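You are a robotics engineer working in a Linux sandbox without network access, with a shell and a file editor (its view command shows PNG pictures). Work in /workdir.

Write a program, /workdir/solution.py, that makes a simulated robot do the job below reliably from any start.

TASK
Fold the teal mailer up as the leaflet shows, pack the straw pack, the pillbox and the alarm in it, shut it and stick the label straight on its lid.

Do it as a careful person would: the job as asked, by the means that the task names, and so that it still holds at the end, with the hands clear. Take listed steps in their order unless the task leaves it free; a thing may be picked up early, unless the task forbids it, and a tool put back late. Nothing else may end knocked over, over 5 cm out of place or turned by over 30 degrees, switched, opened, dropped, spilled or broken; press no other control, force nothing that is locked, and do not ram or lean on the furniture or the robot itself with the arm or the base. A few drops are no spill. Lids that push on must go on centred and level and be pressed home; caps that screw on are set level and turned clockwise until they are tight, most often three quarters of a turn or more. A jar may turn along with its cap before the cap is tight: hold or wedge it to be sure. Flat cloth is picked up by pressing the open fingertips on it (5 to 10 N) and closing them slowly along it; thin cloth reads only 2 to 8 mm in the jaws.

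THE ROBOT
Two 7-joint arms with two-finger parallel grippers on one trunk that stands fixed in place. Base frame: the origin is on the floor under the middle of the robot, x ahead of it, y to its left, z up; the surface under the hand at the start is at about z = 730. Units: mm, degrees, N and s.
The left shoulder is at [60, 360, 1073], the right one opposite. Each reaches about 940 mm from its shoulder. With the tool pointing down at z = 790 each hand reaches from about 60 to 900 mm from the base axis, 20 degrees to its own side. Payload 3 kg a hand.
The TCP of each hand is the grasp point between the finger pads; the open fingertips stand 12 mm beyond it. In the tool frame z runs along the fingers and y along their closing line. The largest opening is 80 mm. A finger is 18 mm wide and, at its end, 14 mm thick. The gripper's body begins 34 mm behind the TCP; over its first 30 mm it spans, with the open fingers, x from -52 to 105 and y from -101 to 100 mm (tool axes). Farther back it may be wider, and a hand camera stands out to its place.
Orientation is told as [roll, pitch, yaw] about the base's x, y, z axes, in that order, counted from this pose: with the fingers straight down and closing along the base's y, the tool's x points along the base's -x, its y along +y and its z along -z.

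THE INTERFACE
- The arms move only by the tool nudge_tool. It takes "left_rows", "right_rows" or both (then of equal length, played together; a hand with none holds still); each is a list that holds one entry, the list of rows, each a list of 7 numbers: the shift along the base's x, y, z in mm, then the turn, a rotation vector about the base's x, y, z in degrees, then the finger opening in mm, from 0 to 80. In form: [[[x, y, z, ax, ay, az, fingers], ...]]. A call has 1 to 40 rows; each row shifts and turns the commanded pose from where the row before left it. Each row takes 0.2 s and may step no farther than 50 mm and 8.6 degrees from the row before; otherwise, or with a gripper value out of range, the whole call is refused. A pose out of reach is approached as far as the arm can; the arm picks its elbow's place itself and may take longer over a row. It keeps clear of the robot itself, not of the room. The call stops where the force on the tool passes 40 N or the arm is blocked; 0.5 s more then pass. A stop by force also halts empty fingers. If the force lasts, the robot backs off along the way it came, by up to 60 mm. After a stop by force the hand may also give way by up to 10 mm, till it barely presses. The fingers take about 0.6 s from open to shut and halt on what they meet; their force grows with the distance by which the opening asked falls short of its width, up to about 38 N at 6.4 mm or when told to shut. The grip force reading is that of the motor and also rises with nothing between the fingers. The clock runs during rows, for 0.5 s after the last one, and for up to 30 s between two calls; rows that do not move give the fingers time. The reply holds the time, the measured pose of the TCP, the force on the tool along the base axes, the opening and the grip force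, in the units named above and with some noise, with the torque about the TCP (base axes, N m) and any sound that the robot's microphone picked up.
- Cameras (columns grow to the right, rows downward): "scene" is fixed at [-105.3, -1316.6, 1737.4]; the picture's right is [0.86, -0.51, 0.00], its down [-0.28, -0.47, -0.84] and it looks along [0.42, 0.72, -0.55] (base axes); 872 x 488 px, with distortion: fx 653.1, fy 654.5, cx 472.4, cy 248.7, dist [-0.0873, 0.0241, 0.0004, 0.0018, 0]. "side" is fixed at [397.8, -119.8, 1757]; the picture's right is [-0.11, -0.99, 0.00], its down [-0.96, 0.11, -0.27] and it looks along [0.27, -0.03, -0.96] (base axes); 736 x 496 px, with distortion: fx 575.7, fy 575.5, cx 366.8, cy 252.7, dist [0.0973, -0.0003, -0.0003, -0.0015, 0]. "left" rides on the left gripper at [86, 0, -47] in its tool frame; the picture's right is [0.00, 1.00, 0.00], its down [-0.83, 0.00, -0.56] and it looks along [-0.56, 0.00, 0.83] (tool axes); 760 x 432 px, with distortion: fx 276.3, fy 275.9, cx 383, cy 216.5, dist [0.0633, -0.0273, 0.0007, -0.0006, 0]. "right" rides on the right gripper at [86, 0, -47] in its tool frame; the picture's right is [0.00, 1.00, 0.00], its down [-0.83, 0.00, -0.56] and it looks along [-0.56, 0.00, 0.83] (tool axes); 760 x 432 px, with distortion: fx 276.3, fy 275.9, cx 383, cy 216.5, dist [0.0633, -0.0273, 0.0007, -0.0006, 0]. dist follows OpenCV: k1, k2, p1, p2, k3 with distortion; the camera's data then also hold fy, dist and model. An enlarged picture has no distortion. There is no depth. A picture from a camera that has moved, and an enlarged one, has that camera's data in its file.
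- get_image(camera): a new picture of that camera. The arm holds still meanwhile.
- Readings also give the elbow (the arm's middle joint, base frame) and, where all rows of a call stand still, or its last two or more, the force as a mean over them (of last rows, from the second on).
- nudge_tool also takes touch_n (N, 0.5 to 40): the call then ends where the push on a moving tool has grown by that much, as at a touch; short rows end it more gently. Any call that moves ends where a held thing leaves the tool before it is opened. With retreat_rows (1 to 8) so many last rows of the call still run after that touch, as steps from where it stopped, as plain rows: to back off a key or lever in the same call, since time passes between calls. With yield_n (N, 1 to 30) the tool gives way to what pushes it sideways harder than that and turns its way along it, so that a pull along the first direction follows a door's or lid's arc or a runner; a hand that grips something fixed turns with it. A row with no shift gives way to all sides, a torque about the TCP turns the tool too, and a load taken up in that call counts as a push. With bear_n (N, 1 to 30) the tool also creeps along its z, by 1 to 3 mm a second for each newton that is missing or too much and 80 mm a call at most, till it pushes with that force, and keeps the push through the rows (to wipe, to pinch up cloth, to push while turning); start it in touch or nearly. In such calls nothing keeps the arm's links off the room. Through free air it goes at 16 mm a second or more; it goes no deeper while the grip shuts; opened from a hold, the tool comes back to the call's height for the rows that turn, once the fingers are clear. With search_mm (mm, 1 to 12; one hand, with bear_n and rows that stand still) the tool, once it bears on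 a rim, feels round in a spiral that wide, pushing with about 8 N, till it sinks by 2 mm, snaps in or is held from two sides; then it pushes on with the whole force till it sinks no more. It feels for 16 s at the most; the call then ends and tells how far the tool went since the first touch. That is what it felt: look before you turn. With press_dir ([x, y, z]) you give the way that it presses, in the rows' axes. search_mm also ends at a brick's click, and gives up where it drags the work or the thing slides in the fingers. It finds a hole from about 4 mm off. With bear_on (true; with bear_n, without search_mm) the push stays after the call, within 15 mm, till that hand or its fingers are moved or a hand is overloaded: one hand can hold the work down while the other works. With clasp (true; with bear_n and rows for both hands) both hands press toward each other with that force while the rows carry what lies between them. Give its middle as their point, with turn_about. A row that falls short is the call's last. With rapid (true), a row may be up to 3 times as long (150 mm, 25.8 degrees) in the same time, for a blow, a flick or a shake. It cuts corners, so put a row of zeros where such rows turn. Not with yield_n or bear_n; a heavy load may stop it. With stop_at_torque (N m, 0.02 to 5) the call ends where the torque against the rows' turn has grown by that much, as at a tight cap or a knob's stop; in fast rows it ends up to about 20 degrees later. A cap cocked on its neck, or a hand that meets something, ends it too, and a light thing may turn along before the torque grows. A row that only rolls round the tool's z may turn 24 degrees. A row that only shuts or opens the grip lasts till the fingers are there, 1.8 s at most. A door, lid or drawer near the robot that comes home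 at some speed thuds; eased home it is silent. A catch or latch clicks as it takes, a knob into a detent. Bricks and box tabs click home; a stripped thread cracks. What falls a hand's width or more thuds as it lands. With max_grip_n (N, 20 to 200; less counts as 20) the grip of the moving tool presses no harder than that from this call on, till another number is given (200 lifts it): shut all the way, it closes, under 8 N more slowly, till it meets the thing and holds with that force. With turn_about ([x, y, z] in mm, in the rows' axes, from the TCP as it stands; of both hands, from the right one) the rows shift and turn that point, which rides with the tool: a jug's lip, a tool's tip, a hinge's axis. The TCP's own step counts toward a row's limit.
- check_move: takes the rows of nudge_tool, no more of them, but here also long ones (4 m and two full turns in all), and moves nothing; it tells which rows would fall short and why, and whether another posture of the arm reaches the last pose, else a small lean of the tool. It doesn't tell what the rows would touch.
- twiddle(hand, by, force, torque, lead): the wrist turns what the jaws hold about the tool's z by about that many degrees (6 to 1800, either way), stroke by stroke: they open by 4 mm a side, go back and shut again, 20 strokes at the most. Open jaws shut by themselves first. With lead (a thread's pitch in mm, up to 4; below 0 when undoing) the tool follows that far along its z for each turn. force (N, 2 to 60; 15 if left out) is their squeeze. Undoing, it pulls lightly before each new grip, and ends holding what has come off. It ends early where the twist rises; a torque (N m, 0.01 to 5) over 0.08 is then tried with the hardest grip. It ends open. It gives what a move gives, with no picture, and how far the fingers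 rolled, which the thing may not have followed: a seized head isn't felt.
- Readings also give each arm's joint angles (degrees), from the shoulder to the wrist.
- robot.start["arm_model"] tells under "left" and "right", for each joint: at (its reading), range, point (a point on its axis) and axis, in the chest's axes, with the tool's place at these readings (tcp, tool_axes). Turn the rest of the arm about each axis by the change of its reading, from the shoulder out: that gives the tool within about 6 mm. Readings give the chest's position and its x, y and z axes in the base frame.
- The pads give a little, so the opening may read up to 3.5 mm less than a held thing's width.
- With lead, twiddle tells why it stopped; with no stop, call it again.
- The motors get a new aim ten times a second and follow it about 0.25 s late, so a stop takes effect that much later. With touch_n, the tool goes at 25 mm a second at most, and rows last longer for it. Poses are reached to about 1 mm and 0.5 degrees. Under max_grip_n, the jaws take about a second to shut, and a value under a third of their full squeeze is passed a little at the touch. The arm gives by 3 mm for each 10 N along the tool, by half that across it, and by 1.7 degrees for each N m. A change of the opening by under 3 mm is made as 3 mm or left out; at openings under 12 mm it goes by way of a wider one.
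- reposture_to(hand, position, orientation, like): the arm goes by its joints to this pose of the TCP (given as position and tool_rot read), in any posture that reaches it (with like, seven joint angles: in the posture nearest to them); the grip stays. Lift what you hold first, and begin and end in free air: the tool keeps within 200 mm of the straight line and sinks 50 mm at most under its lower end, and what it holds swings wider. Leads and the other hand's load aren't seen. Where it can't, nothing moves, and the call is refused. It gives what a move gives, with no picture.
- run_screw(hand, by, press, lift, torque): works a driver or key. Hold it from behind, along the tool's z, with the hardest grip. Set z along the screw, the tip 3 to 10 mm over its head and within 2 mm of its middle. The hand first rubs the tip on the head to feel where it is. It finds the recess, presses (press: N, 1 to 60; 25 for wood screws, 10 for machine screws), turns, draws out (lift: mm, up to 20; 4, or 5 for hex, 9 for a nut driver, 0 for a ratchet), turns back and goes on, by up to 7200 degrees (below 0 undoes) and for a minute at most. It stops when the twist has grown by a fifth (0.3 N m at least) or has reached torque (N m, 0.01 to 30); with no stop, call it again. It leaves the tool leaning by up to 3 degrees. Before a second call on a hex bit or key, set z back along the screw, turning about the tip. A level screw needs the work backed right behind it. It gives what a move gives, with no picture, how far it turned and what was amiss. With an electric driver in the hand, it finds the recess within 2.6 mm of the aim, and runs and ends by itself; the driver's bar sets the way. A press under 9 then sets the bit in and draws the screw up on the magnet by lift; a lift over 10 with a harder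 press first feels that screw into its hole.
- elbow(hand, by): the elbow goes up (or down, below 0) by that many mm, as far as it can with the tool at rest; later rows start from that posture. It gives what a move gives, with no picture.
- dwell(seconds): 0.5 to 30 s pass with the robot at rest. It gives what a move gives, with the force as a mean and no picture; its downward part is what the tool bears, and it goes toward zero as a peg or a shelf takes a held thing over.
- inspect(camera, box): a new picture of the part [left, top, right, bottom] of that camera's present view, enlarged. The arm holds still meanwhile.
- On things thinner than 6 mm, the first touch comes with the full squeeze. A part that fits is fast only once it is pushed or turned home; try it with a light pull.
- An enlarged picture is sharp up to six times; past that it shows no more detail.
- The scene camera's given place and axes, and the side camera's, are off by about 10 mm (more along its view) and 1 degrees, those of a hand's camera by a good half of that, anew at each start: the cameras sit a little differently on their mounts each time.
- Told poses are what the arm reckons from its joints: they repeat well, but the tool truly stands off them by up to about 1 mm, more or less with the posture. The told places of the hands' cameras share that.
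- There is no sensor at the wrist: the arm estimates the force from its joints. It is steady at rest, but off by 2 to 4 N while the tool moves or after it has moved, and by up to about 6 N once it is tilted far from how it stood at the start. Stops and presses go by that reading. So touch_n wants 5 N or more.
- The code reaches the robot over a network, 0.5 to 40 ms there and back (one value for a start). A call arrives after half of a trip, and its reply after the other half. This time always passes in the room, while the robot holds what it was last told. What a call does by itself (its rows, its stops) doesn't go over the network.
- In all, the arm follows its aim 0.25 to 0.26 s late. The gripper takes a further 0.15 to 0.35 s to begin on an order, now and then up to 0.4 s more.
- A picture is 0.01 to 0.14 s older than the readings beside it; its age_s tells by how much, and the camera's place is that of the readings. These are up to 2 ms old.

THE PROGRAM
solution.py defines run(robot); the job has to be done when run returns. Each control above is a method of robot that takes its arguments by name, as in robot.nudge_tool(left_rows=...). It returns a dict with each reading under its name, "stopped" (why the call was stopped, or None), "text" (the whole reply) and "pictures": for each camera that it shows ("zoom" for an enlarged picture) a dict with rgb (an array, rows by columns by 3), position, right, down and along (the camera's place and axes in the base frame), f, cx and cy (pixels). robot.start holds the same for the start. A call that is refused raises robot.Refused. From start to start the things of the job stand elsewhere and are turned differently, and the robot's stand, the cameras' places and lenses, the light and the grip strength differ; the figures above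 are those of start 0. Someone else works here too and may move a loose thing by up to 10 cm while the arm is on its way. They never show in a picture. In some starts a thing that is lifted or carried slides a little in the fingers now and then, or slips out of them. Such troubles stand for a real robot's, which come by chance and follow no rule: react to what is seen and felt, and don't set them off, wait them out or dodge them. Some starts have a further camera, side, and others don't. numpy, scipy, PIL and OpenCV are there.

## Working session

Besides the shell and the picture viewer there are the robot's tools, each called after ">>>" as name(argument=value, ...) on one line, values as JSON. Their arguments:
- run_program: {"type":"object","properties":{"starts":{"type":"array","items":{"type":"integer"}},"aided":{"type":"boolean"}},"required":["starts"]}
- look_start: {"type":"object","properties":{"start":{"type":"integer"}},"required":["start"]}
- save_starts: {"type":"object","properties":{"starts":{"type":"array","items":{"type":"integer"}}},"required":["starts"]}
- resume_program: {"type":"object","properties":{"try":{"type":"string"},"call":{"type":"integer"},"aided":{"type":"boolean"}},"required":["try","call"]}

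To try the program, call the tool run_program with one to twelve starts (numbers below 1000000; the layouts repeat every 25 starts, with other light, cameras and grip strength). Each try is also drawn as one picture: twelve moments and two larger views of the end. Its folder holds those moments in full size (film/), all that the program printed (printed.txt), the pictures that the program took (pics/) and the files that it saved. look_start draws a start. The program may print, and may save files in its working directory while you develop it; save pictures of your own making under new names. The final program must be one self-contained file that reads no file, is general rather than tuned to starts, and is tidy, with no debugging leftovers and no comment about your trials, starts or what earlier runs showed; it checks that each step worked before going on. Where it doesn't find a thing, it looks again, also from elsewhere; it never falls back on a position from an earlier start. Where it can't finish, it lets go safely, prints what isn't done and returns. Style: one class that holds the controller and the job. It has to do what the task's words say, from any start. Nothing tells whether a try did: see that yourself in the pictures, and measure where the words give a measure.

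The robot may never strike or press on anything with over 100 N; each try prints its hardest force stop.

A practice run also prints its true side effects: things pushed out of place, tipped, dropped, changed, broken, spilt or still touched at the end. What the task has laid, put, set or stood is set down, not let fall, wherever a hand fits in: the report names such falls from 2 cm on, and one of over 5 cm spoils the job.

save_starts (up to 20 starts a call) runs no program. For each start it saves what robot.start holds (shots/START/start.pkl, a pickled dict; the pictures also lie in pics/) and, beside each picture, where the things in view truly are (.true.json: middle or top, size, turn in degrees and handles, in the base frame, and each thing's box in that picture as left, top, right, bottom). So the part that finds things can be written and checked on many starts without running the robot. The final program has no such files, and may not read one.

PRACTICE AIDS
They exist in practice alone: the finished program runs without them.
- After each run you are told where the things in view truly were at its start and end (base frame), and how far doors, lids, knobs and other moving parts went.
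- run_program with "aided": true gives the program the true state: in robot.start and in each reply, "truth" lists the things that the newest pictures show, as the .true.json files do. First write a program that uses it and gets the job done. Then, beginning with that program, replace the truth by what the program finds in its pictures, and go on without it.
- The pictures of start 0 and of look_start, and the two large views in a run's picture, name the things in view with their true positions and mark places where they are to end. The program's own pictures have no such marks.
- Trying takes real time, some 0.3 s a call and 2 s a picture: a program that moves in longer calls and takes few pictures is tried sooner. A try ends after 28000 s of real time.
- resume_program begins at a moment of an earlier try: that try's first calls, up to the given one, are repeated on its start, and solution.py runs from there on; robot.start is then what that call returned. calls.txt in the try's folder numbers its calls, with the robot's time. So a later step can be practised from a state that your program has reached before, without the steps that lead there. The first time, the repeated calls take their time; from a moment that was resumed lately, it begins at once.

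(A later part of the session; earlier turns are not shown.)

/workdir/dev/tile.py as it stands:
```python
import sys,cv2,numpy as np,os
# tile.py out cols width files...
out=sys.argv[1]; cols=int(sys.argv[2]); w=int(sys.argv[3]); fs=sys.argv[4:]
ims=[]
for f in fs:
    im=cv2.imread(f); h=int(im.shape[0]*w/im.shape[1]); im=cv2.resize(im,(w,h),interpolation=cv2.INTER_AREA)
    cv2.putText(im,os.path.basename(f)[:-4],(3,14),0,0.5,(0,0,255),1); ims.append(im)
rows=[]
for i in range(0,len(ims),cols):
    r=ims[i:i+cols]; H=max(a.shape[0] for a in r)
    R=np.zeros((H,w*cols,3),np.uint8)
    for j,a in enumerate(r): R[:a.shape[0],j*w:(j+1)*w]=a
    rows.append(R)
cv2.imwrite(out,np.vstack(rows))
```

View /workdir/dev/m.png

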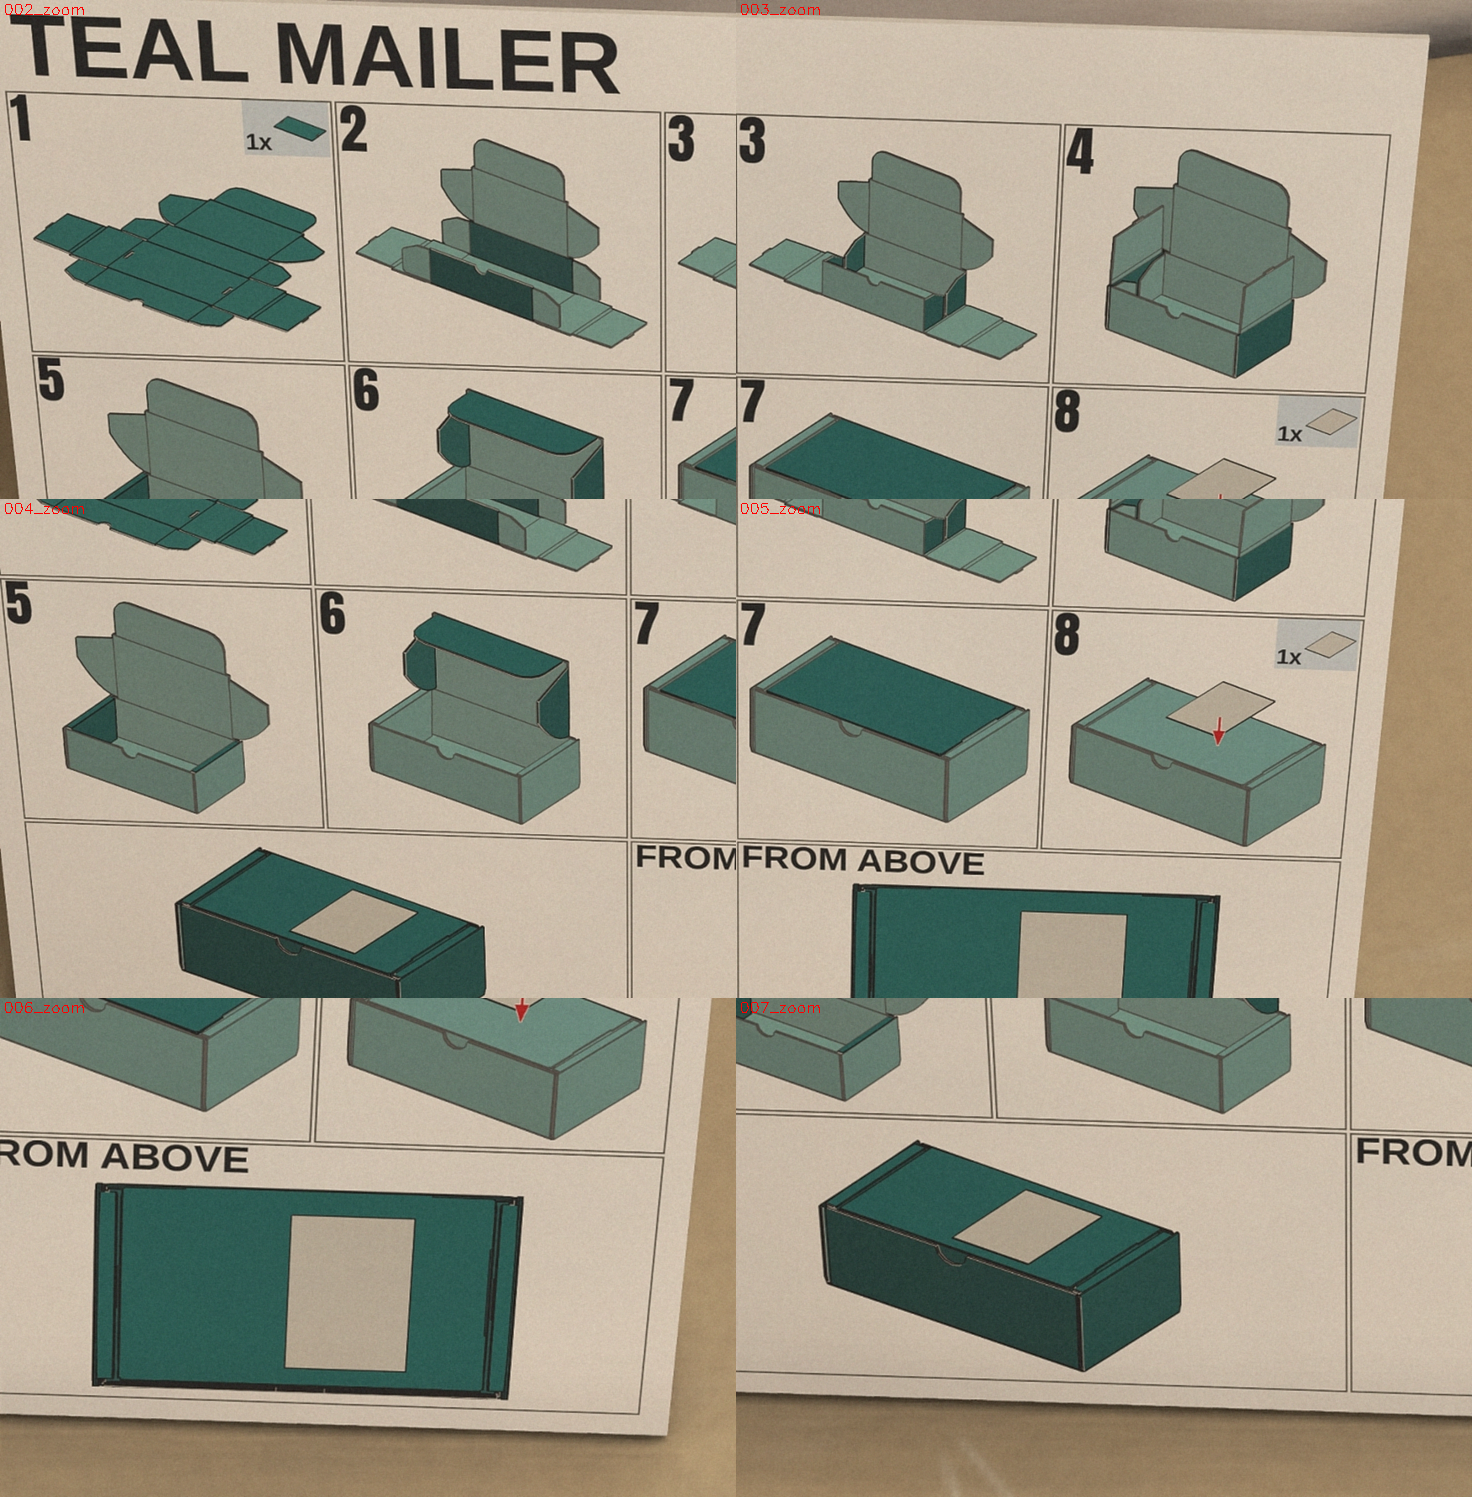

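View /workdir/dev/m2.png

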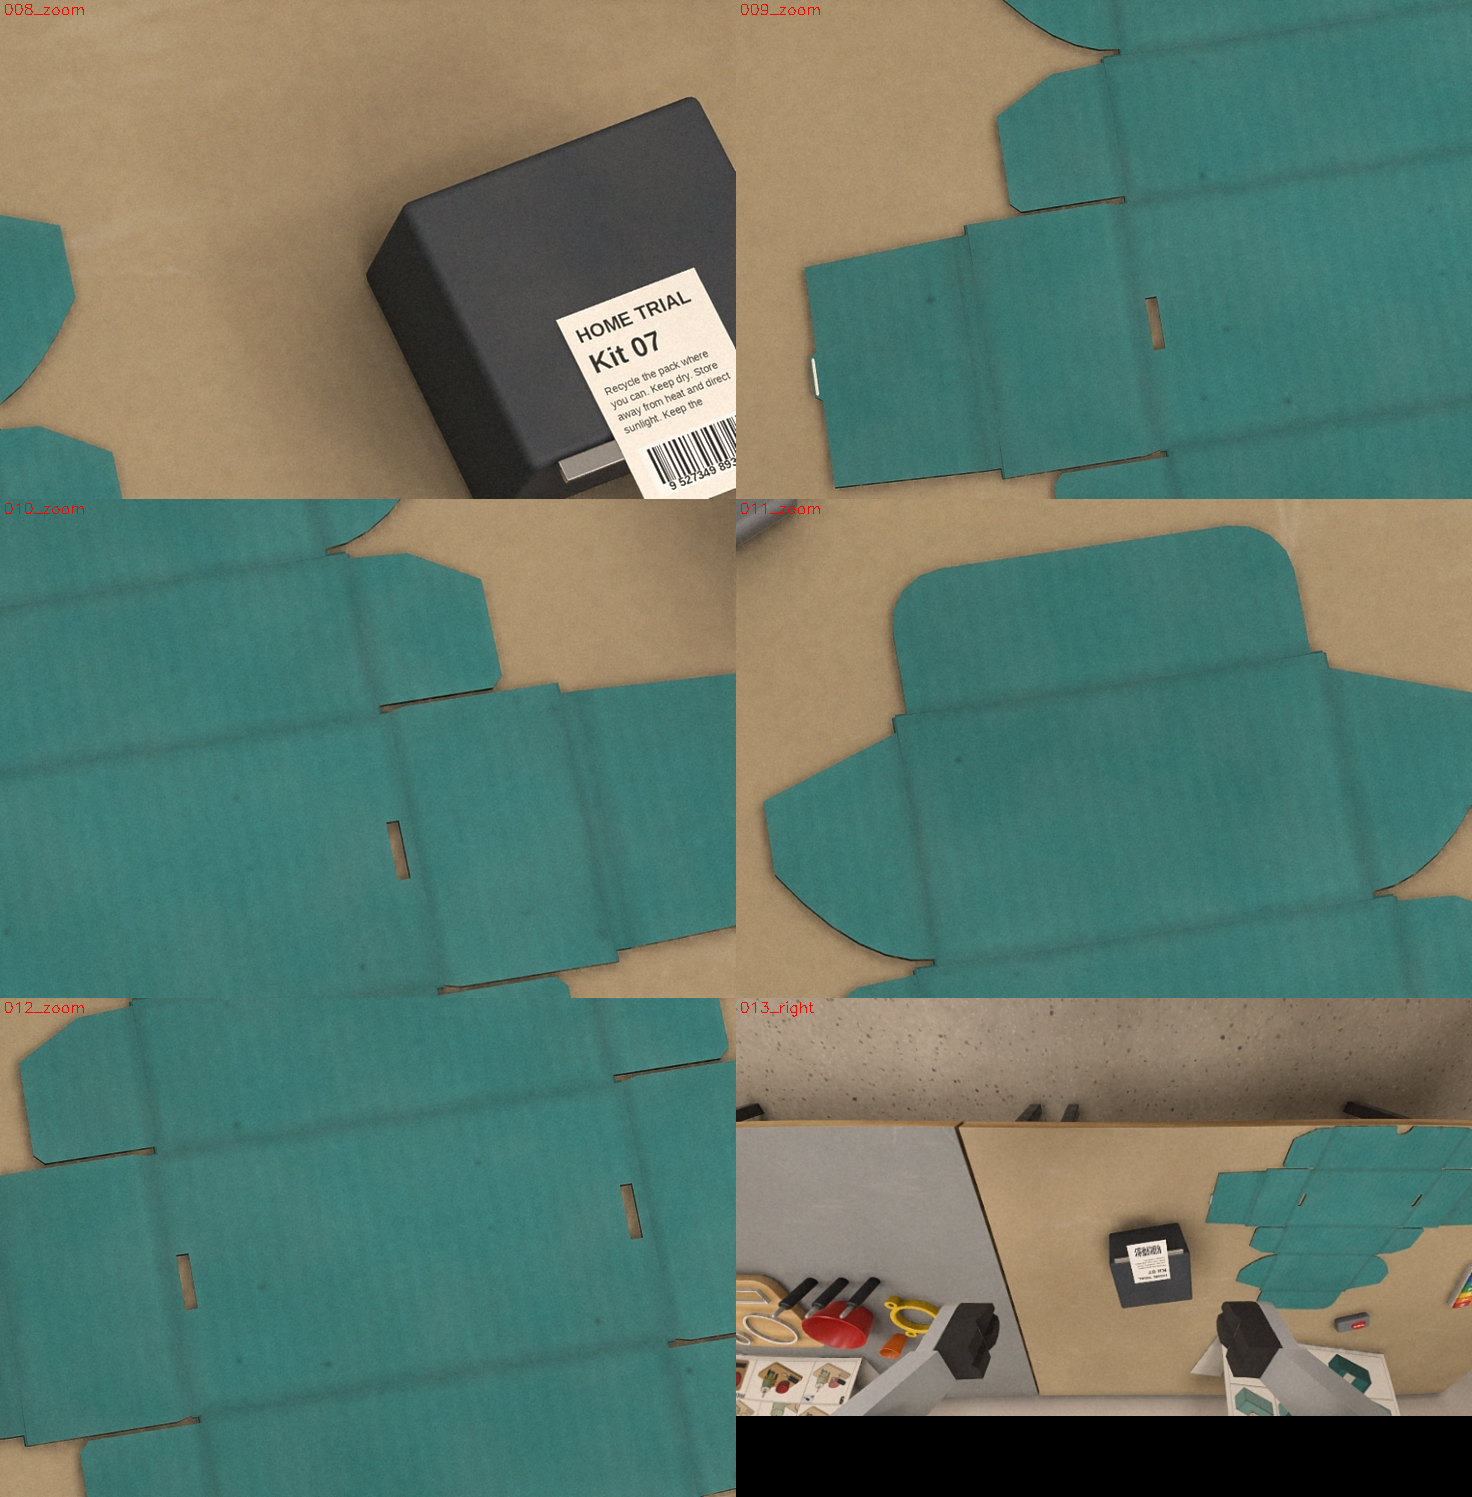

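```bash
cd /workdir; pip list 2>/dev/null | head -30; which gcc g++ ffmpeg; cat > dev/geo.py <<'E'
import pickle,json,glob,numpy as np,collections
acc=collections.defaultdict(list)
for s in range(25):
    T={}
    for f in glob.glob(f'shots/{s}/pics/*.true.json'):
        for t in json.load(open(f))['things']: T[t['name']]=t
    m=T['teal mailer']; a=np.radians(m['yaw']); R=np.array([[np.cos(a),-np.sin(a)],[np.sin(a),np.cos(a)]])
    for n,t in T.items():
        if 'pivot' in t:
            c=(np.array(t['centre'][:2])-m['centre'][:2])@R; p=(np.array(t['pivot'][:2])-m['centre'][:2])@R
            h=(np.array(t['handles'][0][:2])-m['centre'][:2])@R if 'handles' in t else [0,0]
            acc[n].append([*c,*p,*h,*(np.array(t['axis'][:2])@R),*t['shut_open']])
for n,v in sorted(acc.items()): print(n,len(v),np.round(np.mean(v,0),1))
E
python3 dev/geo.py
cat > dev/lib.py <<'E'
import numpy as np, cv2, json
from scipy.spatial.transform import Rotation as Rot
R0=np.diag([-1.,1.,-1.])
def rpy(r=0,p=0,y=0): return Rot.from_euler('xyz',[r,p,y],degrees=True).as_matrix()@R0
def rv(v): return Rot.from_rotvec(np.array(v,float),degrees=True).as_matrix()
def logm(R): return Rot.from_matrix(R).as_rotvec(degrees=True)
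class C:
    def __init__(s,robot):
        s.robot=robot; s.r=robot.start; s.truth={}
        s.note(robot.start)
        s.cmd={h:[s.pos(h),s.rot(h),min(80,max(0,s.r[h+'_gripper_width']))] for h in('left','right')}
    def note(s,r):
        if 'left_position' in r: s.r=r
        for t in r.get('truth') or []: s.truth[t['name']]=t
        return r
    def pos(s,h): return np.array(s.r[h+'_position'],float)
    def rot(s,h): return rpy(*s.r[h+'_tool_rot'])
    def force(s,h): return np.array(s.r[h+'_wrist_force'],float)
    def sync(s,h): s.cmd[h][0]=s.pos(h); s.cmd[h][1]=s.rot(h)
    def go(s,left=None,right=None,v=40,w=8,log=True,**kw):
        """each hand: list of (p,R,g) waypoints (None keeps); equal counts"""
        W={h:(x if isinstance(x,list) else [x]) for h,x in(('left',left),('right',right)) if x is not None}
        n=len(next(iter(W.values()))); rows={h:[] for h in W}
        for i in range(n):
            seg={};k=1
            for h in W:
                p,R,g=W[h][i]; p0,Rr,g0=s.cmd[h]
                p=p0 if p is None else np.array(p,float); R=Rr if R is None else R; g=g0 if g is None else g
                d=p-p0; a=logm(R@Rr.T); seg[h]=(d,a,g); s.cmd[h]=[p,R,g]
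                k=max(k,int(np.ceil(np.linalg.norm(d)/v-1e-6)),int(np.ceil(np.linalg.norm(a)/w-1e-6)))
            for h in W:
                d,a,g=seg[h]; rows[h]+=[[*map(float,d/k),*map(float,a/k),float(g)]]*k
        N=len(next(iter(rows.values())))
        for i in range(0,N,40):
            r=s.note(s.robot.nudge_tool(**{h+'_rows':[rows[h][i:i+40]] for h in W},**kw))
            if r['stopped']:
                for h in W: s.sync(h)
                break
        if log: s.show(list(W))
        return r
    def show(s,hs=('left','right')):
        r=s.r
        print('t',r['t'],' | '.join(f"{h[0]} {r[h+'_position']} e{np.round(s.pos(h)-s.cmd[h][0],1).tolist()} {r[h+'_tool_rot']} F{r[h+'_wrist_force']} g{r[h+'_gripper_width']}" for h in hs),r['stopped'] or '',[l for l in r['text'].split('\n') if 'sound' in l or 'heard' in l] or '')
    def pic(s,cam):
        return s.note(s.robot.get_image(camera=cam))['pictures'][cam]
    def zoom(s,cam,P,size):
        """enlarge round base point P, size mm wide"""
        c=s.robot.start['pictures'][cam] if cam in('side','scene') else None
        if c is None:
            R=s.rot(cam); c=dict(s.cam0(cam))
        d=np.array(P,float)-c['position']; z=d@c['along']; H,Wd=c['shape'] if 'shape' in c else c['rgb'].shape[:2]
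        u=c['cx']+c['f']*(d@c['right'])/z; v=c['cy']+c['f']*(d@c['down'])/z; a=c['f']*size/z/2; b=a*H/Wd
        box=[int(max(0,u-a)),int(max(0,v-b)),int(min(Wd,u+a)),int(min(H,v+b))]
        return s.note(s.robot.inspect(camera=cam,box=box))['pictures']['zoom']
    def cam0(s,h):
        R=s.rot(h)
        return dict(position=s.pos(h)+R@[86,0,-47],right=R@[0,1,0],down=R@[-.8275,0,-.5615],along=R@[-.5615,0,.8275],f=276,cx=380,cy=216,shape=(432,760))
    def angles(s):
        print('   ',{n[12:]:t['now'] for n,t in s.truth.items() if 'now' in t},{k:s.truth['teal mailer'][k] for k in('centre','yaw','tilt')})
E
cat > solution.py <<'E'
import sys; sys.path.insert(0,'/workdir/dev')
from lib import *
def run(robot):
    c=C(robot)
    # left camera looks horizontally at right hand
    c.go(left=([520,150,900],rpy(0,0,-90),80),right=([520,-200,950],rpy(0,0,0),0))
    c.go(left=([520,150,950],rv([-56,0,0])@rpy(0,0,-90),80))
    c.pic('left'); c.zoom('left',[520,-200,1020],420); c.zoom('left',[520,-200,960],140)
    c.go(right=(None,rpy(0,0,-90),0))
    c.zoom('left',[520,-200,1020],420); c.zoom('left',[520,-200,960],140)
    c.go(right=(None,rpy(0,0,90),40))
    c.zoom('left',[520,-200,1020],420); c.zoom('left',[520,-200,960],140)
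    print(c.r['text'])
E
```

```text
teal mailer back wall 15 [-0.1 83.3  0.  51.5  0.   0.   1.   0.  90.   0. ]
teal mailer front wall 15 [  0.1 -82.5  -0.  -51.4   0.    0.   -1.   -0.   90.    0. ]
teal mailer left back ear 11 [-112.6   81.7  -89.9   83.7 -129.6   77.7   -0.     1.    90.     0. ]
teal mailer left front ear 11 [-112.6  -81.4  -90.2  -83.6 -129.7  -77.6    0.     1.    90.     0. ]
teal mailer left inner wall 16 [-1.937e+02 -1.000e-01 -1.631e+02 -2.000e-01 -2.172e+02 -2.000e-01
 -0.000e+00  1.000e+00  9.000e+01  0.000e+00]
teal mailer left lid wing 8 [-105.1  164.5  -82.2  163.  -128.1  174.3    0.     1.    90.     0. ]
teal mailer left outer wall 16 [-1.251e+02  1.000e-01 -9.330e+01 -1.000e-01  0.000e+00  0.000e+00
 -0.000e+00  1.000e+00  9.000e+01  0.000e+00]
teal mailer left wall top 16 [-1.599e+02 -1.000e-01 -1.563e+02 -2.000e-01  0.000e+00  0.000e+00
 -0.000e+00  1.000e+00  9.000e+01  0.000e+00]
teal mailer lid 15 [-1.000e-01  1.644e+02 -3.000e-01  1.145e+02  0.000e+00  0.000e+00
  1.000e+00  0.000e+00  9.000e+01  0.000e+00]
teal mailer right back ear 19 [112.4  81.7  89.7  83.9 129.2  78.    0.   -1.   90.    0. ]
teal mailer right front ear 17 [112.5 -81.4  89.9 -83.7 129.4 -77.5   0.   -1.   90.    0. ]
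teal mailer right inner wall 16 [ 1.937e+02  4.000e-01  1.629e+02  2.000e-01  2.171e+02  4.000e-01
  0.000e+00 -1.000e+00  9.000e+01  0.000e+00]
teal mailer right lid wing 16 [104.7 164.4  81.7 162.8 127.7 174.2   0.   -1.   90.    0. ]
teal mailer right outer wall 22 [ 1.249e+02  1.000e-01  9.340e+01  2.000e-01  0.000e+00  0.000e+00
  0.000e+00 -1.000e+00  9.000e+01  0.000e+00]
teal mailer right wall top 20 [159.9   0.2 156.3   0.2   0.    0.    0.   -1.   90.    0. ]
teal mailer tuck flap 7 [ -0.7 242.4  -0.6 214.3  -0.5 262.4   1.    0.   90.    0. ]which: no gcc in (/usr/local/sbin:/usr/local/bin:/usr/sbin:/usr/bin:/sbin:/bin)
which: no g++ in (/usr/local/sbin:/usr/local/bin:/usr/sbin:/usr/bin:/sbin:/bin)
which: no ffmpeg in (/usr/local/sbin:/usr/local/bin:/usr/sbin:/usr/bin:/sbin:/bin)
```

>>> run_program(starts=[2], aided=true)

```text
start 2: the program ran to its end; ended at 13 s after 11 calls; force stops 0; side effects: none; picture: runs/005_start2/film.png
truly, at the start (base frame, mm): teal mailer middle [550.0, -129.0, 731.0], turned -91.0 degrees; straw pack middle [551.0, 356.0, 738.0], turned 20.0 degrees; teal mailer inside top [554.0, -129.0, 733.0], turned -91.0 degrees; pillbox middle [744.0, 181.0, 738.0], turned -162.0 degrees; alarm middle [861.0, 8.0, 737.0], turned 115.0 degrees; label middle [613.0, -456.0, 805.0], turned -78.0 degrees; teal mailer right front ear middle [468.0, -241.0, 731.0], turned to -0.0 degrees (shut 90.0, open 0.0); teal mailer right outer wall middle [549.0, -254.0, 731.0], turned to -0.0 degrees (shut 90.0, open 0.0); teal mailer right wall top middle [549.0, -289.0, 731.0], turned to -0.0 degrees (shut 90.0, open 0.0); teal mailer right inner wall middle [549.0, -323.0, 731.0], turned to -0.0 degrees (shut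 90.0, open 0.0); teal mailer front wall middle [468.0, -129.0, 731.0], turned to 0.0 degrees (shut 90.0, open 0.0); teal mailer right back ear middle [631.0, -243.0, 731.0], turned to 0.0 degrees (shut 90.0, open 0.0); teal mailer left inner wall middle [552.0, 64.0, 731.0], turned to -0.0 degrees (shut 90.0, open 0.0); teal mailer left wall top middle [552.0, 31.0, 731.0], turned to -0.0 degrees (shut 90.0, open 0.0); teal mailer back wall middle [634.0, -130.0, 731.0], turned to -0.0 degrees (shut 90.0, open 0.0); teal mailer left outer wall middle [552.0, -4.0, 731.0], turned to -0.0 degrees (shut 90.0, open 0.0)
truly, at the end (base frame, mm): teal mailer middle [550.0, -129.0, 731.0], turned -91.0 degrees; straw pack middle [551.0, 356.0, 738.0], turned 20.0 degrees; teal mailer inside top [554.0, -129.0, 733.0], turned -91.0 degrees; pillbox middle [744.0, 181.0, 738.0], turned -162.0 degrees; alarm middle [861.0, 8.0, 737.0], turned 115.0 degrees; label middle [613.0, -456.0, 805.0], turned -78.0 degrees; teal mailer right outer wall middle [549.0, -254.0, 731.0], turned to -0.0 degrees (shut 90.0, open 0.0); teal mailer right front ear middle [468.0, -241.0, 731.0], turned to -0.0 degrees (shut 90.0, open 0.0); teal mailer front wall middle [468.0, -129.0, 731.0], turned to 0.0 degrees (shut 90.0, open 0.0); teal mailer left inner wall middle [552.0, 64.0, 731.0], turned to -0.0 degrees (shut 90.0, open 0.0); teal mailer right wall top middle [549.0, -289.0, 731.0], turned to -0.0 degrees (shut 90.0, open 0.0); teal mailer right back ear middle [631.0, -243.0, 731.0], turned to 0.0 degrees (shut 90.0, open 0.0); teal mailer left wall top middle [552.0, 31.0, 731.0], turned to -0.0 degrees (shut 90.0, open 0.0); teal mailer right inner wall middle [549.0, -323.0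, 731.0], turned to -0.0 degrees (shut 90.0, open 0.0); teal mailer back wall middle [634.0, -130.0, 731.0], turned to -0.0 degrees (shut 90.0, open 0.0); teal mailer left outer wall middle [552.0, -4.0, 731.0], turned to -0.0 degrees (shut 90.0, open 0.0)
truly, parts that move: teal mailer right front ear turns from 90 (shut) to 0 (open) degrees: -0 at the start, -0 to -0 on the way, -0 at the end; teal mailer right outer wall turns from 90 (shut) to 0 (open) degrees: -0 at the start, -0 to -0 on the way, -0 at the end; teal mailer right wall top turns from 90 (shut) to 0 (open) degrees: -0 at the start, -0 to -0 on the way, -0 at the end; teal mailer right inner wall turns from 90 (shut) to 0 (open) degrees: -0 at the start, -0 to -0 on the way, -0 at the end; teal mailer front wall turns from 90 (shut) to 0 (open) degrees: 0 at the start, 0 to 0 on the way, 0 at the end; teal mailer right back ear turns from 90 (shut) to 0 (open) degrees: 0 at the start, 0 to 0 on the way, 0 at the end; teal mailer left inner wall turns from 90 (shut) to 0 (open) degrees: -0 at the start, -0 to -0 on the way, -0 at the end; teal mailer left wall top turns from 90 (shut) to 0 (open) degrees: -0 at the start, -0 to -0 on the way, -0 at the end
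t 3.0 l [519.7, 150.3, 899.9] e[-0.3, 0.3, -0.1] [-0.2, -0.1, -90.1] F[-1.2, -0.1, -1.5] g80.1 | r [519.5, -199.6, 950.2] e[-0.5, 0.4, 0.2] [0.0, 0.0, -0.1] F[-1.0, -0.9, -0.1] g0.0  
t 4.9 l [519.9, 149.9, 950.3] e[-0.1, -0.1, 0.3] [0.6, -56.1, -90.4] F[-2.5, -0.2, -0.2] g80.1  
t 8.0 r [519.5, -200.1, 950.4] e[-0.5, -0.1, 0.4] [-0.1, -0.2, -90.2] F[0.1, -0.4, 2.5] g0.0  
t 13.2 r [519.9, -200.7, 949.9] e[-0.1, -0.7, -0.1] [0.1, 0.1, 90.1] F[0.1, 0.4, 0.6] g40.0  
t: 13.2
left_position: [519.7, 150.0, 949.8]
left_tool_rot: [0.2, -56.0, -90.2]
left_wrist_force: [-2.8, 0.8, -0.1]
left_ft_torque: [-0.03, -0.41, 0.4]
left_gripper_width: 80.1
left_grasp_force: 0.1
left_joint angles: [-4.1, 5.7, 14.8, 138.4, 74.9, 56.0, -136.2]
left_elbow: [172.0, 346.9, 1379.9]
right_position: [519.9, -200.7, 949.9]
right_tool_rot: [0.1, 0.1, 90.1]
right_wrist_force: [0.1, 0.4, 0.6]
right_ft_torque: [-0.09, -0.07, -0.19]
right_gripper_width: 40.0
right_grasp_force: 0.2
right_joint angles: [10.6, -0.1, 8.5, 138.4, -0.1, 41.9, -71.0]
right_elbow: [138.2, -333.0, 1389.0]
right joints allow a turn about the tool's z of: [190.0, -130.0]
chest position: [-0.1, -0.0, 1073.0]
chest axes: [[1.0, 0.0, 0.0], [0.0, 1.0, 0.0], [0.0, 0.0, 1.0]]
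```

```bash
cd /workdir; P=runs/005_start2/pics; python3 dev/tile.py dev/m.png 2 760 $P/*_zoom.png
```

```text
(no output)
```

View /workdir/dev/m.png

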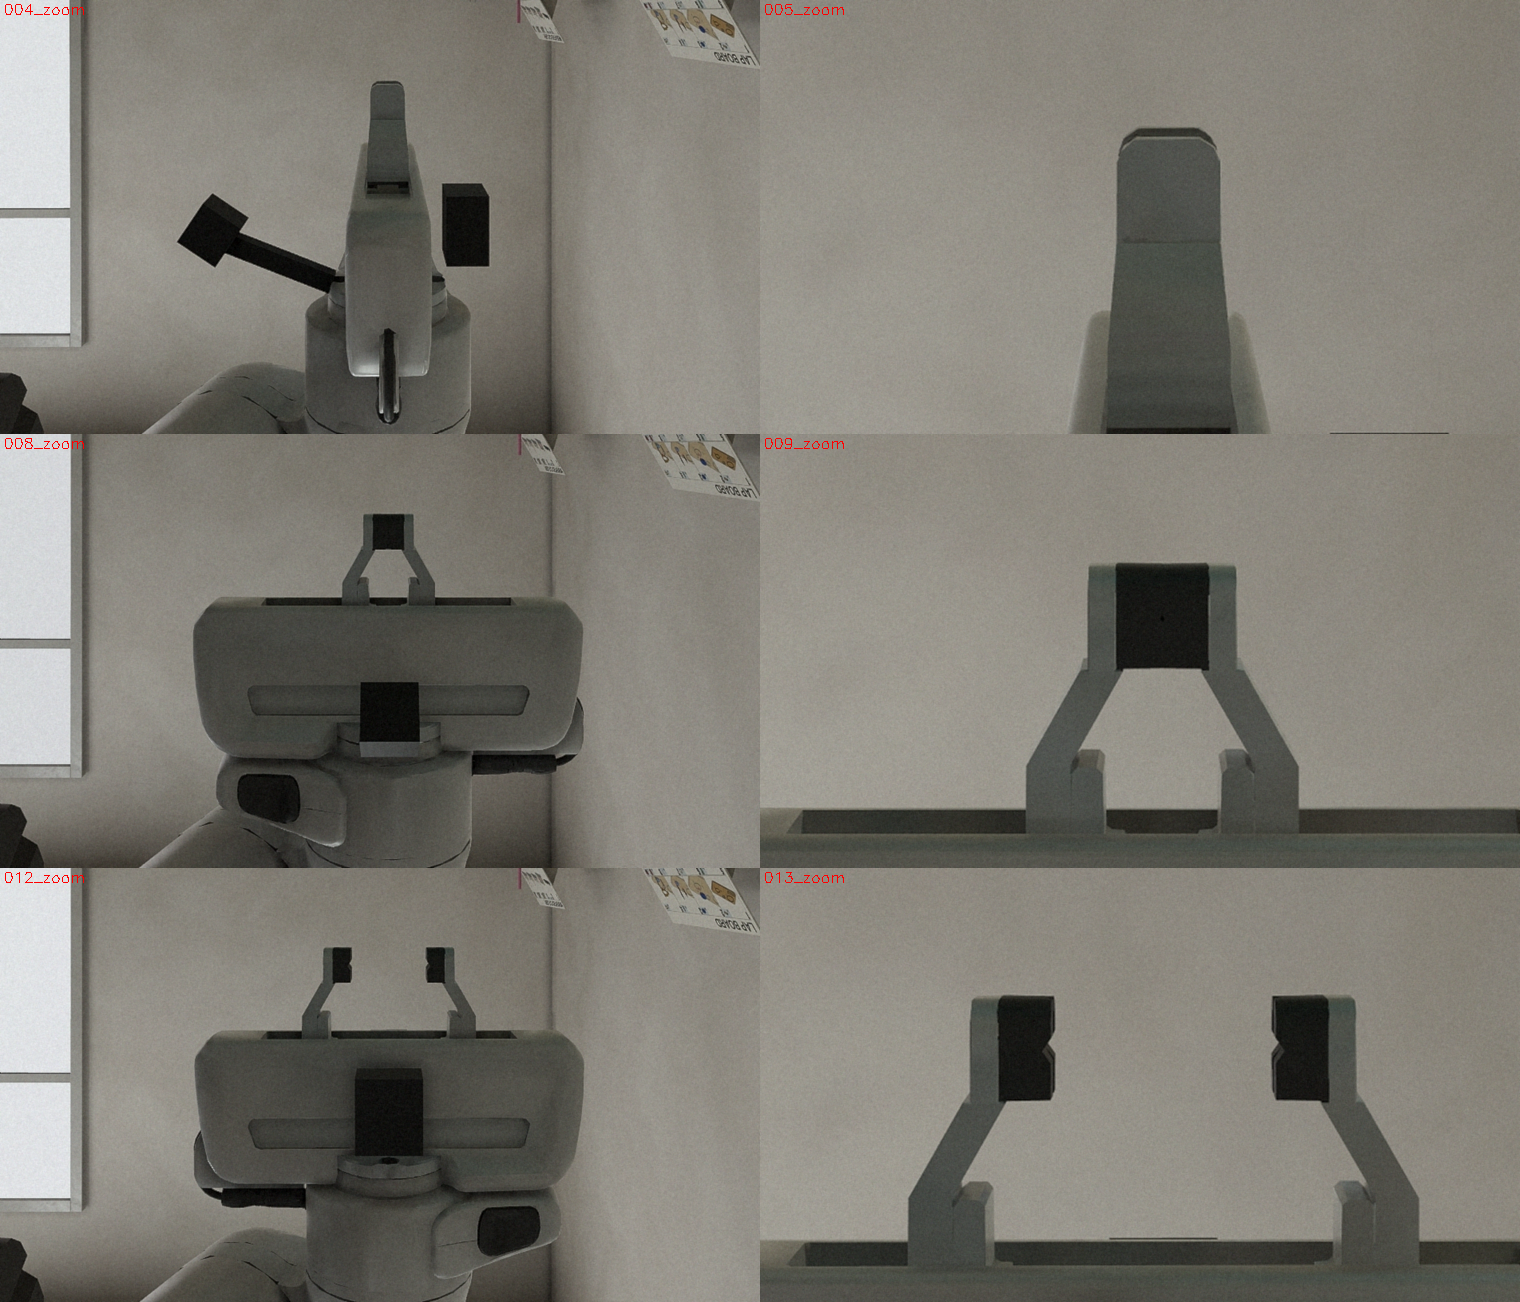

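```bash
cd /workdir
cat > solution.py <<'E'
import sys; sys.path.insert(0,'/workdir/dev')
from lib import *
def run(robot):
    c=C(robot)
    O=np.array([550.3,-129.3,730]); M=rv([0,0,-90.5])
    P=lambda x,y,z:O+M@[x,y,z]
    RL=M@rpy(0,0,0); RR=M@rpy(0,0,180)
    c.go(left=(P(-245,0,100),RL,30),right=(P(30,0,100),RR,50))
    c.pic('side')
    c.go(left=(P(-245,0,22),RL,30),right=(P(30,0,22),RR,50))
    c.go(left=(P(-245,0,5),RL,30),v=2,touch_n=5)
    c.go(right=(P(30,0,5),RR,50),v=2,touch_n=5)
    print(c.r['text'])
    for z in (14,12,10):
        c.go(right=(P(30,0,z),RR,50),v=2)
    for z in (14,13,12,11,12.3):
        c.go(left=(P(-245,0,z),RL,30),v=2)
    for x in (-236,-235,-234,-233,-232,-231):
        c.go(left=(P(x,0,12.3),RL,30),v=4); c.angles()
    c.zoom('left',P(-224,0,0),100)
    for a in (2,5,10,15,20):
        r=131+9-2.3
        c.go(left=(P(-93.3-131*np.cos(np.radians(a))-9+2.3,0,12.3+131*np.sin(np.radians(a))),RL,30),v=4); c.angles()
    c.zoom('left',P(-224,0,40),100)
    c.pic('scene'); c.angles()
E
```

```text
(no output)
```

>>> run_program(starts=[2], aided=true)

```text
start 2: the program ran to its end; ended at 24 s after 27 calls; force stops 1, the hardest at 40 N; side effects: kit box is still touched; picture: runs/006_start2/film.png
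truly, at the start (base frame, mm): teal mailer middle [550.0, -129.0, 731.0], turned -91.0 degrees; straw pack middle [551.0, 356.0, 738.0], turned 20.0 degrees; teal mailer inside top [554.0, -129.0, 733.0], turned -91.0 degrees; pillbox middle [744.0, 181.0, 738.0], turned -162.0 degrees; alarm middle [861.0, 8.0, 737.0], turned 115.0 degrees; label middle [613.0, -456.0, 805.0], turned -78.0 degrees; teal mailer right front ear middle [468.0, -241.0, 731.0], turned to -0.0 degrees (shut 90.0, open 0.0); teal mailer right outer wall middle [549.0, -254.0, 731.0], turned to -0.0 degrees (shut 90.0, open 0.0); teal mailer right wall top middle [549.0, -289.0, 731.0], turned to -0.0 degrees (shut 90.0, open 0.0); teal mailer right inner wall middle [549.0, -323.0, 731.0], turned to -0.0 degrees (shut 90.0, open 0.0); teal mailer front wall middle [468.0, -129.0, 731.0], turned to 0.0 degrees (shut 90.0, open 0.0); teal mailer right back ear middle [631.0, -243.0, 731.0], turned to 0.0 degrees (shut 90.0, open 0.0); teal mailer left inner wall middle [552.0, 64.0, 731.0], turned to -0.0 degrees (shut 90.0, open 0.0); teal mailer left wall top middle [552.0, 31.0, 731.0], turned to -0.0 degrees (shut 90.0, open 0.0); teal mailer back wall middle [634.0, -130.0, 731.0], turned to -0.0 degrees (shut 90.0, open 0.0); teal mailer left outer wall middle [552.0, -4.0, 731.0], turned to -0.0 degrees (shut 90.0, open 0.0)
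truly, at the end (base frame, mm): teal mailer middle [551.0, -129.0, 731.0], turned -91.0 degrees; straw pack middle [551.0, 356.0, 738.0], turned 20.0 degrees; teal mailer inside top [555.0, -130.0, 733.0], turned -91.0 degrees; pillbox middle [744.0, 181.0, 738.0], turned -162.0 degrees; alarm middle [861.0, 8.0, 737.0], turned 115.0 degrees; label middle [613.0, -456.0, 805.0], turned -78.0 degrees; teal mailer left inner wall middle [553.0, 64.0, 732.0], turned to 0.2 degrees (shut 90.0, open 0.0); teal mailer left wall top middle [552.0, 30.0, 732.0], turned to 0.1 degrees (shut 90.0, open 0.0); teal mailer front wall middle [468.0, -129.0, 732.0], turned to 0.0 degrees (shut 90.0, open 0.0); teal mailer back wall middle [634.0, -130.0, 731.0], turned to 0.0 degrees (shut 90.0, open 0.0); teal mailer right outer wall middle [550.0, -254.0, 731.0], turned to 0.0 degrees (shut 90.0, open 0.0); teal mailer left outer wall middle [552.0, -4.0, 731.0], turned to 0.0 degrees (shut 90.0, open 0.0); teal mailer right front ear middle [468.0, -241.0, 732.0], turned to 0.0 degrees (shut 90.0, open 0.0); teal mailer right back ear middle [631.0, -243.0, 732.0], turned to 0.0 degrees (shut 90.0, open 0.0); teal mailer left front ear middle [470.0, -16.0, 732.0], turned to 0.0 degrees (shut 90.0, open 0.0); teal mailer left back ear middle [633.0, -18.0, 732.0], turned to 0.0 degrees (shut 90.0, open 0.0)
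truly, parts that move: teal mailer right front ear turns from 90 (shut) to 0 (open) degrees: -0 at the start, -0 to -0 on the way, 0 at the end; teal mailer right outer wall turns from 90 (shut) to 0 (open) degrees: -0 at the start, -0 to -0 on the way, 0 at the end; teal mailer right wall top turns from 90 (shut) to 0 (open) degrees: -0 at the start, -0 to -0 on the way, -0 at the end; teal mailer right inner wall turns from 90 (shut) to 0 (open) degrees: -0 at the start, -0 to -0 on the way, -0 at the end; teal mailer front wall turns from 90 (shut) to 0 (open) degrees: 0 at the start, 0 to 0 on the way, 0 at the end; teal mailer right back ear turns from 90 (shut) to 0 (open) degrees: 0 at the start, 0 to 0 on the way, 0 at the end; teal mailer left inner wall turns from 90 (shut) to 0 (open) degrees: -0 at the start, -0 to 5.4 on the way, 0.2 at the end; teal mailer left wall top turns from 90 (shut) to 0 (open) degrees: -0 at the start, -0 to 5.8 on the way, 0.1 at the end
5 l [552.1, 103.4, 746.5] e[-0.2, 1.8, -0.4] [0.0, 0.3, -90.5] F[-0.5, 2.3, -0.5] g30.1  
    {'right front ear': 0.0, 'right outer wall': 0.0, 'right wall top': -0.0, 'right inner wall': -0.0, 'front wall': 0.0, 'right back ear': 0.0, 'left inner wall': 0.0, 'left wall top': 0.2, 'back wall': 0.0, 'left outer wall': 1.6, 'left back ear': 0.0, 'left front ear': 0.0} {'centre': [551.0, -129.0, 731.0], 'yaw': -90.0, 'tilt': 0}
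t 20.4 l [551.9, 102.8, 753.5] e[-0.4, 1.6, -0.2] [0.0, 0.3, -90.4] F[-1.9, 4.9, -2.2] g30.1  
    {'right front ear': 0.0, 'right outer wall': 0.0, 'right wall top': -0.0, 'right inner wall': -0.0, 'front wall': 0.0, 'right back ear': 0.0, 'left inner wall': 2.2, 'left wall top': 2.5, 'back wall': 0.0, 'left outer wall': 2.5, 'left back ear': 0.0, 'left front ear': 0.0} {'centre': [551.0, -129.0, 731.0], 'yaw': -91.0, 'tilt': 0}
t 21.6 l [552.1, 101.0, 765.4] e[-0.2, 1.3, 0.4] [0.0, 0.3, -90.4] F[-0.1, 3.3, -1.1] g30.1  
    {'right front ear': 0.0, 'right outer wall': 0.0, 'right wall top': -0.0, 'right inner wall': -0.0, 'front wall': 0.0, 'right back ear': 0.0, 'left inner wall': 5.4, 'left wall top': 5.8, 'back wall': 0.0, 'left outer wall': 4.4, 'left back ear': 0.0, 'left front ear': 0.0} {'centre': [551.0, -129.0, 731.0], 'yaw': -90.0, 'tilt': 0}
t 22.7 l [551.7, 97.5, 776.3] e[-0.6, 0.3, 0.1] [0.0, 0.2, -90.5] F[-2.7, -0.7, -1.1] g30.1  
    {'right front ear': 0.0, 'right outer wall': 0.0, 'right wall top': -0.0, 'right inner wall': -0.0, 'front wall': 0.0, 'right back ear': 0.0, 'left inner wall': 0.2, 'left wall top': 0.1, 'back wall': 0.0, 'left outer wall': 0.0, 'left back ear': 0.0, 'left front ear': 0.0} {'centre': [551.0, -129.0, 731.0], 'yaw': -91.0, 'tilt': 0}
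t 23.9 l [552.4, 94.6, 787.6] e[0.2, 0.8, 0.5] [0.0, 0.2, -90.5] F[-1.3, -0.4, -1.6] g30.1  
    {'right front ear': 0.0, 'right outer wall': 0.0, 'right wall top': -0.0, 'right inner wall': -0.0, 'front wall': 0.0, 'right back ear': 0.0, 'left inner wall': 0.2, 'left wall top': 0.1, 'back wall': 0.0, 'left outer wall': 0.0, 'left back ear': 0.0, 'left front ear': 0.0} {'centre': [551.0, -129.0, 731.0], 'yaw': -91.0, 'tilt': 0}
    {'right front ear': 0.0, 'right outer wall': 0.0, 'right wall top': -0.0, 'right inner wall': -0.0, 'front wall': 0.0, 'right back ear': 0.0, 'left inner wall': 0.2, 'left wall top': 0.1, 'back wall': 0.0, 'left outer wall': 0.0, 'left back ear': 0.0, 'left front ear': 0.0} {'centre': [551.0, -129.0, 731.0], 'yaw': -91.0, 'tilt': 0}
```

```bash
cd /workdir; grep -v "^    {" runs/006_start2/printed.txt | cut -c1-260; P=runs/006_start2/pics; python3 dev/tile.py dev/m.png 2 700 $P/*_zoom.png $P/0[0-9][1-9]_s*.png
```

```text
t 3.1 l [552.8, 116.1, 830.0] e[0.4, 0.4, 0.0] [0.0, 0.2, -90.6] F[-0.9, -0.5, -1.3] g30.1 | r [549.5, -159.8, 830.2] e[-0.5, -0.5, 0.2] [0.0, 0.0, 89.7] F[-0.2, 0.2, -0.8] g49.9  
t 4.3 l [552.6, 116.0, 752.3] e[0.2, 0.3, 0.3] [-0.1, 0.2, -90.5] F[-0.8, 0.4, -0.2] g30.1 | r [549.7, -159.4, 752.1] e[-0.3, -0.1, 0.1] [0.0, 0.0, 89.6] F[-1.1, -0.9, -0.4] g49.9  
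t 6.1 l [552.5, 115.9, 742.2] e[0.0, 0.0, 0.0] [0.0, 0.2, -90.5] F[-2.2, 0.0, 0.0] g30.1 stopped in row 7 (left hand): the force on the tool passed its limit at 40 N (the readings are from after the stop); the commanded pose is now the measured one 
t 7.9 r [549.4, -159.5, 745.6] e[0.0, 0.0, 0.0] [0.0, 0.0, 89.6] F[0.6, -1.5, 0.9] g49.9 stopped in row 6 (right hand): the force on the tool changed by as much as was asked; the commanded pose now lies on the row's line, as far along as the tool got 
t: 7.9
left_position: [552.4, 115.9, 742.3]
left_tool_rot: [0.0, 0.2, -90.5]
left_wrist_force: [-2.0, -0.3, -0.7]
left_ft_torque: [-0.1, -0.39, 0.11]
left_gripper_width: 30.1
left_grasp_force: 0.3
left_joint angles: [15.1, 36.4, 9.5, 123.6, -16.2, 21.3, -52.6]
left_elbow: [301.0, 280.9, 1278.9]
right_position: [549.4, -159.5, 745.6]
right_tool_rot: [0.0, 0.0, 89.6]
right_wrist_force: [0.6, -1.5, 0.9]
right_ft_torque: [0.06, 0.21, -0.02]
right_gripper_width: 49.9
right_grasp_force: 0.1
right_joint angles: [12.5, 33.8, 8.0, 128.1, -13.8, 18.8, -57.4]
right_elbow: [296.1, -295.9, 1290.1]
right joints allow a turn about the tool's z of: [230.0, -180.0]
chest position: [-0.2, -0.0, 1073.0]
chest axes: [[1.0, 0.0, 0.0001], [0.0, 1.0, 0.0], [-0.0001, 0.0, 1.0]]
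stops so far: 1, the hardest at 40 N
stopped in row 6 (right hand): the force on the tool changed by as much as was asked; the commanded pose now lies on the row's line, as far along as the tool got
t 8.6 r [550.6, -159.1, 745.3] e[0.6, 0.2, 1.3] [-0.1, 0.0, 89.6] F[-0.4, -1.8, 3.8] g50.2  
t 9.3 r [550.6, -159.2, 745.2] e[0.6, 0.1, 3.2] [-0.1, -0.1, 89.6] F[0.6, -1.1, 5.6] g50.2  
t 10.1 r [550.6, -159.2, 745.2] e[0.6, 0.1, 5.2] [-0.1, -0.1, 89.6] F[-1.0, -1.6, 10.4] g50.2  
t 10.8 l [552.1, 116.1, 744.6] e[-0.3, 0.4, 0.6] [0.0, 0.2, -90.5] F[-2.5, -1.1, -0.7] g30.1  
t 11.5 l [551.8, 116.2, 743.6] e[-0.6, 0.5, 0.6] [0.0, 0.2, -90.5] F[-2.1, -0.2, -1.2] g30.1  
t 12.3 l [551.8, 116.1, 742.9] e[-0.6, 0.4, 0.9] [0.0, 0.2, -90.5] F[-1.4, 0.2, -1.9] g30.1  
t 13.0 l [551.9, 115.6, 742.4] e[-0.5, -0.1, 1.4] [0.0, 0.2, -90.5] F[-1.5, -0.9, 1.6] g30.4  
t 13.7 l [552.0, 116.1, 742.4] e[-0.4, 0.4, 0.1] [0.0, 0.2, -90.5] F[-1.0, 0.5, -0.2] g30.4  
t 14.9 l [552.2, 107.3, 743.0] e[-0.2, 0.6, 0.7] [0.0, 0.2, -90.5] F[-0.8, 1.5, -1.0] g30.1  
t 15.6 l [552.3, 106.1, 742.9] e[-0.1, 0.4, 0.6] [0.0, 0.2, -90.5] F[-0.8, 0.9, -1.3] g30.1  
t 16.3 l [552.6, 105.0, 742.9] e[0.3, 0.3, 0.6] [0.0, 0.2, -90.5] F[-1.2, 0.7, -0.8] g30.1  
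t 17.1 l [551.9, 103.8, 742.9] e[-0.4, 0.1, 0.6] [0.0, 0.2, -90.5] F[0.4, 0.4, -1.2] g30.1  
t 17.8 l [552.4, 103.7, 742.4] e[0.1, 1.0, 0.1] [0.0, 0.2, -90.5] F[-0.1, 1.7, 0.2] g30.1  
t 18.5 l [552.2, 103.6, 742.4] e[-0.1, 1.9, 0.1] [0.0, 0.3, -90.4] F[0.3, 4.7, 0.0] g30.1  
t 19.5 l [552.1, 103.4, 746.5] e[-0.2, 1.8, -0.4] [0.0, 0.3, -90.5] F[-0.5, 2.3, -0.5] g30.1  
t 20.4 l [551.9, 102.8, 753.5] e[-0.4, 1.6, -0.2] [0.0, 0.3, -90.4] F[-1.9, 4.9, -2.2] g30.1  
t 21.6 l [552.1, 101.0, 765.4] e[-0.2, 1.3, 0.4] [0.0, 0.3, -90.4] F[-0.1, 3.3, -1.1] g30.1  
t 22.7 l [551.7, 97.5, 776.3] e[-0.6, 0.3, 0.1] [0.0, 0.2, -90.5] F[-2.7, -0.7, -1.1] g30.1  
t 23.9 l [552.4, 94.6, 787.6] e[0.2, 0.8, 0.5] [0.0, 0.2, -90.5] F[-1.3, -0.4, -1.6] g30.1  
```

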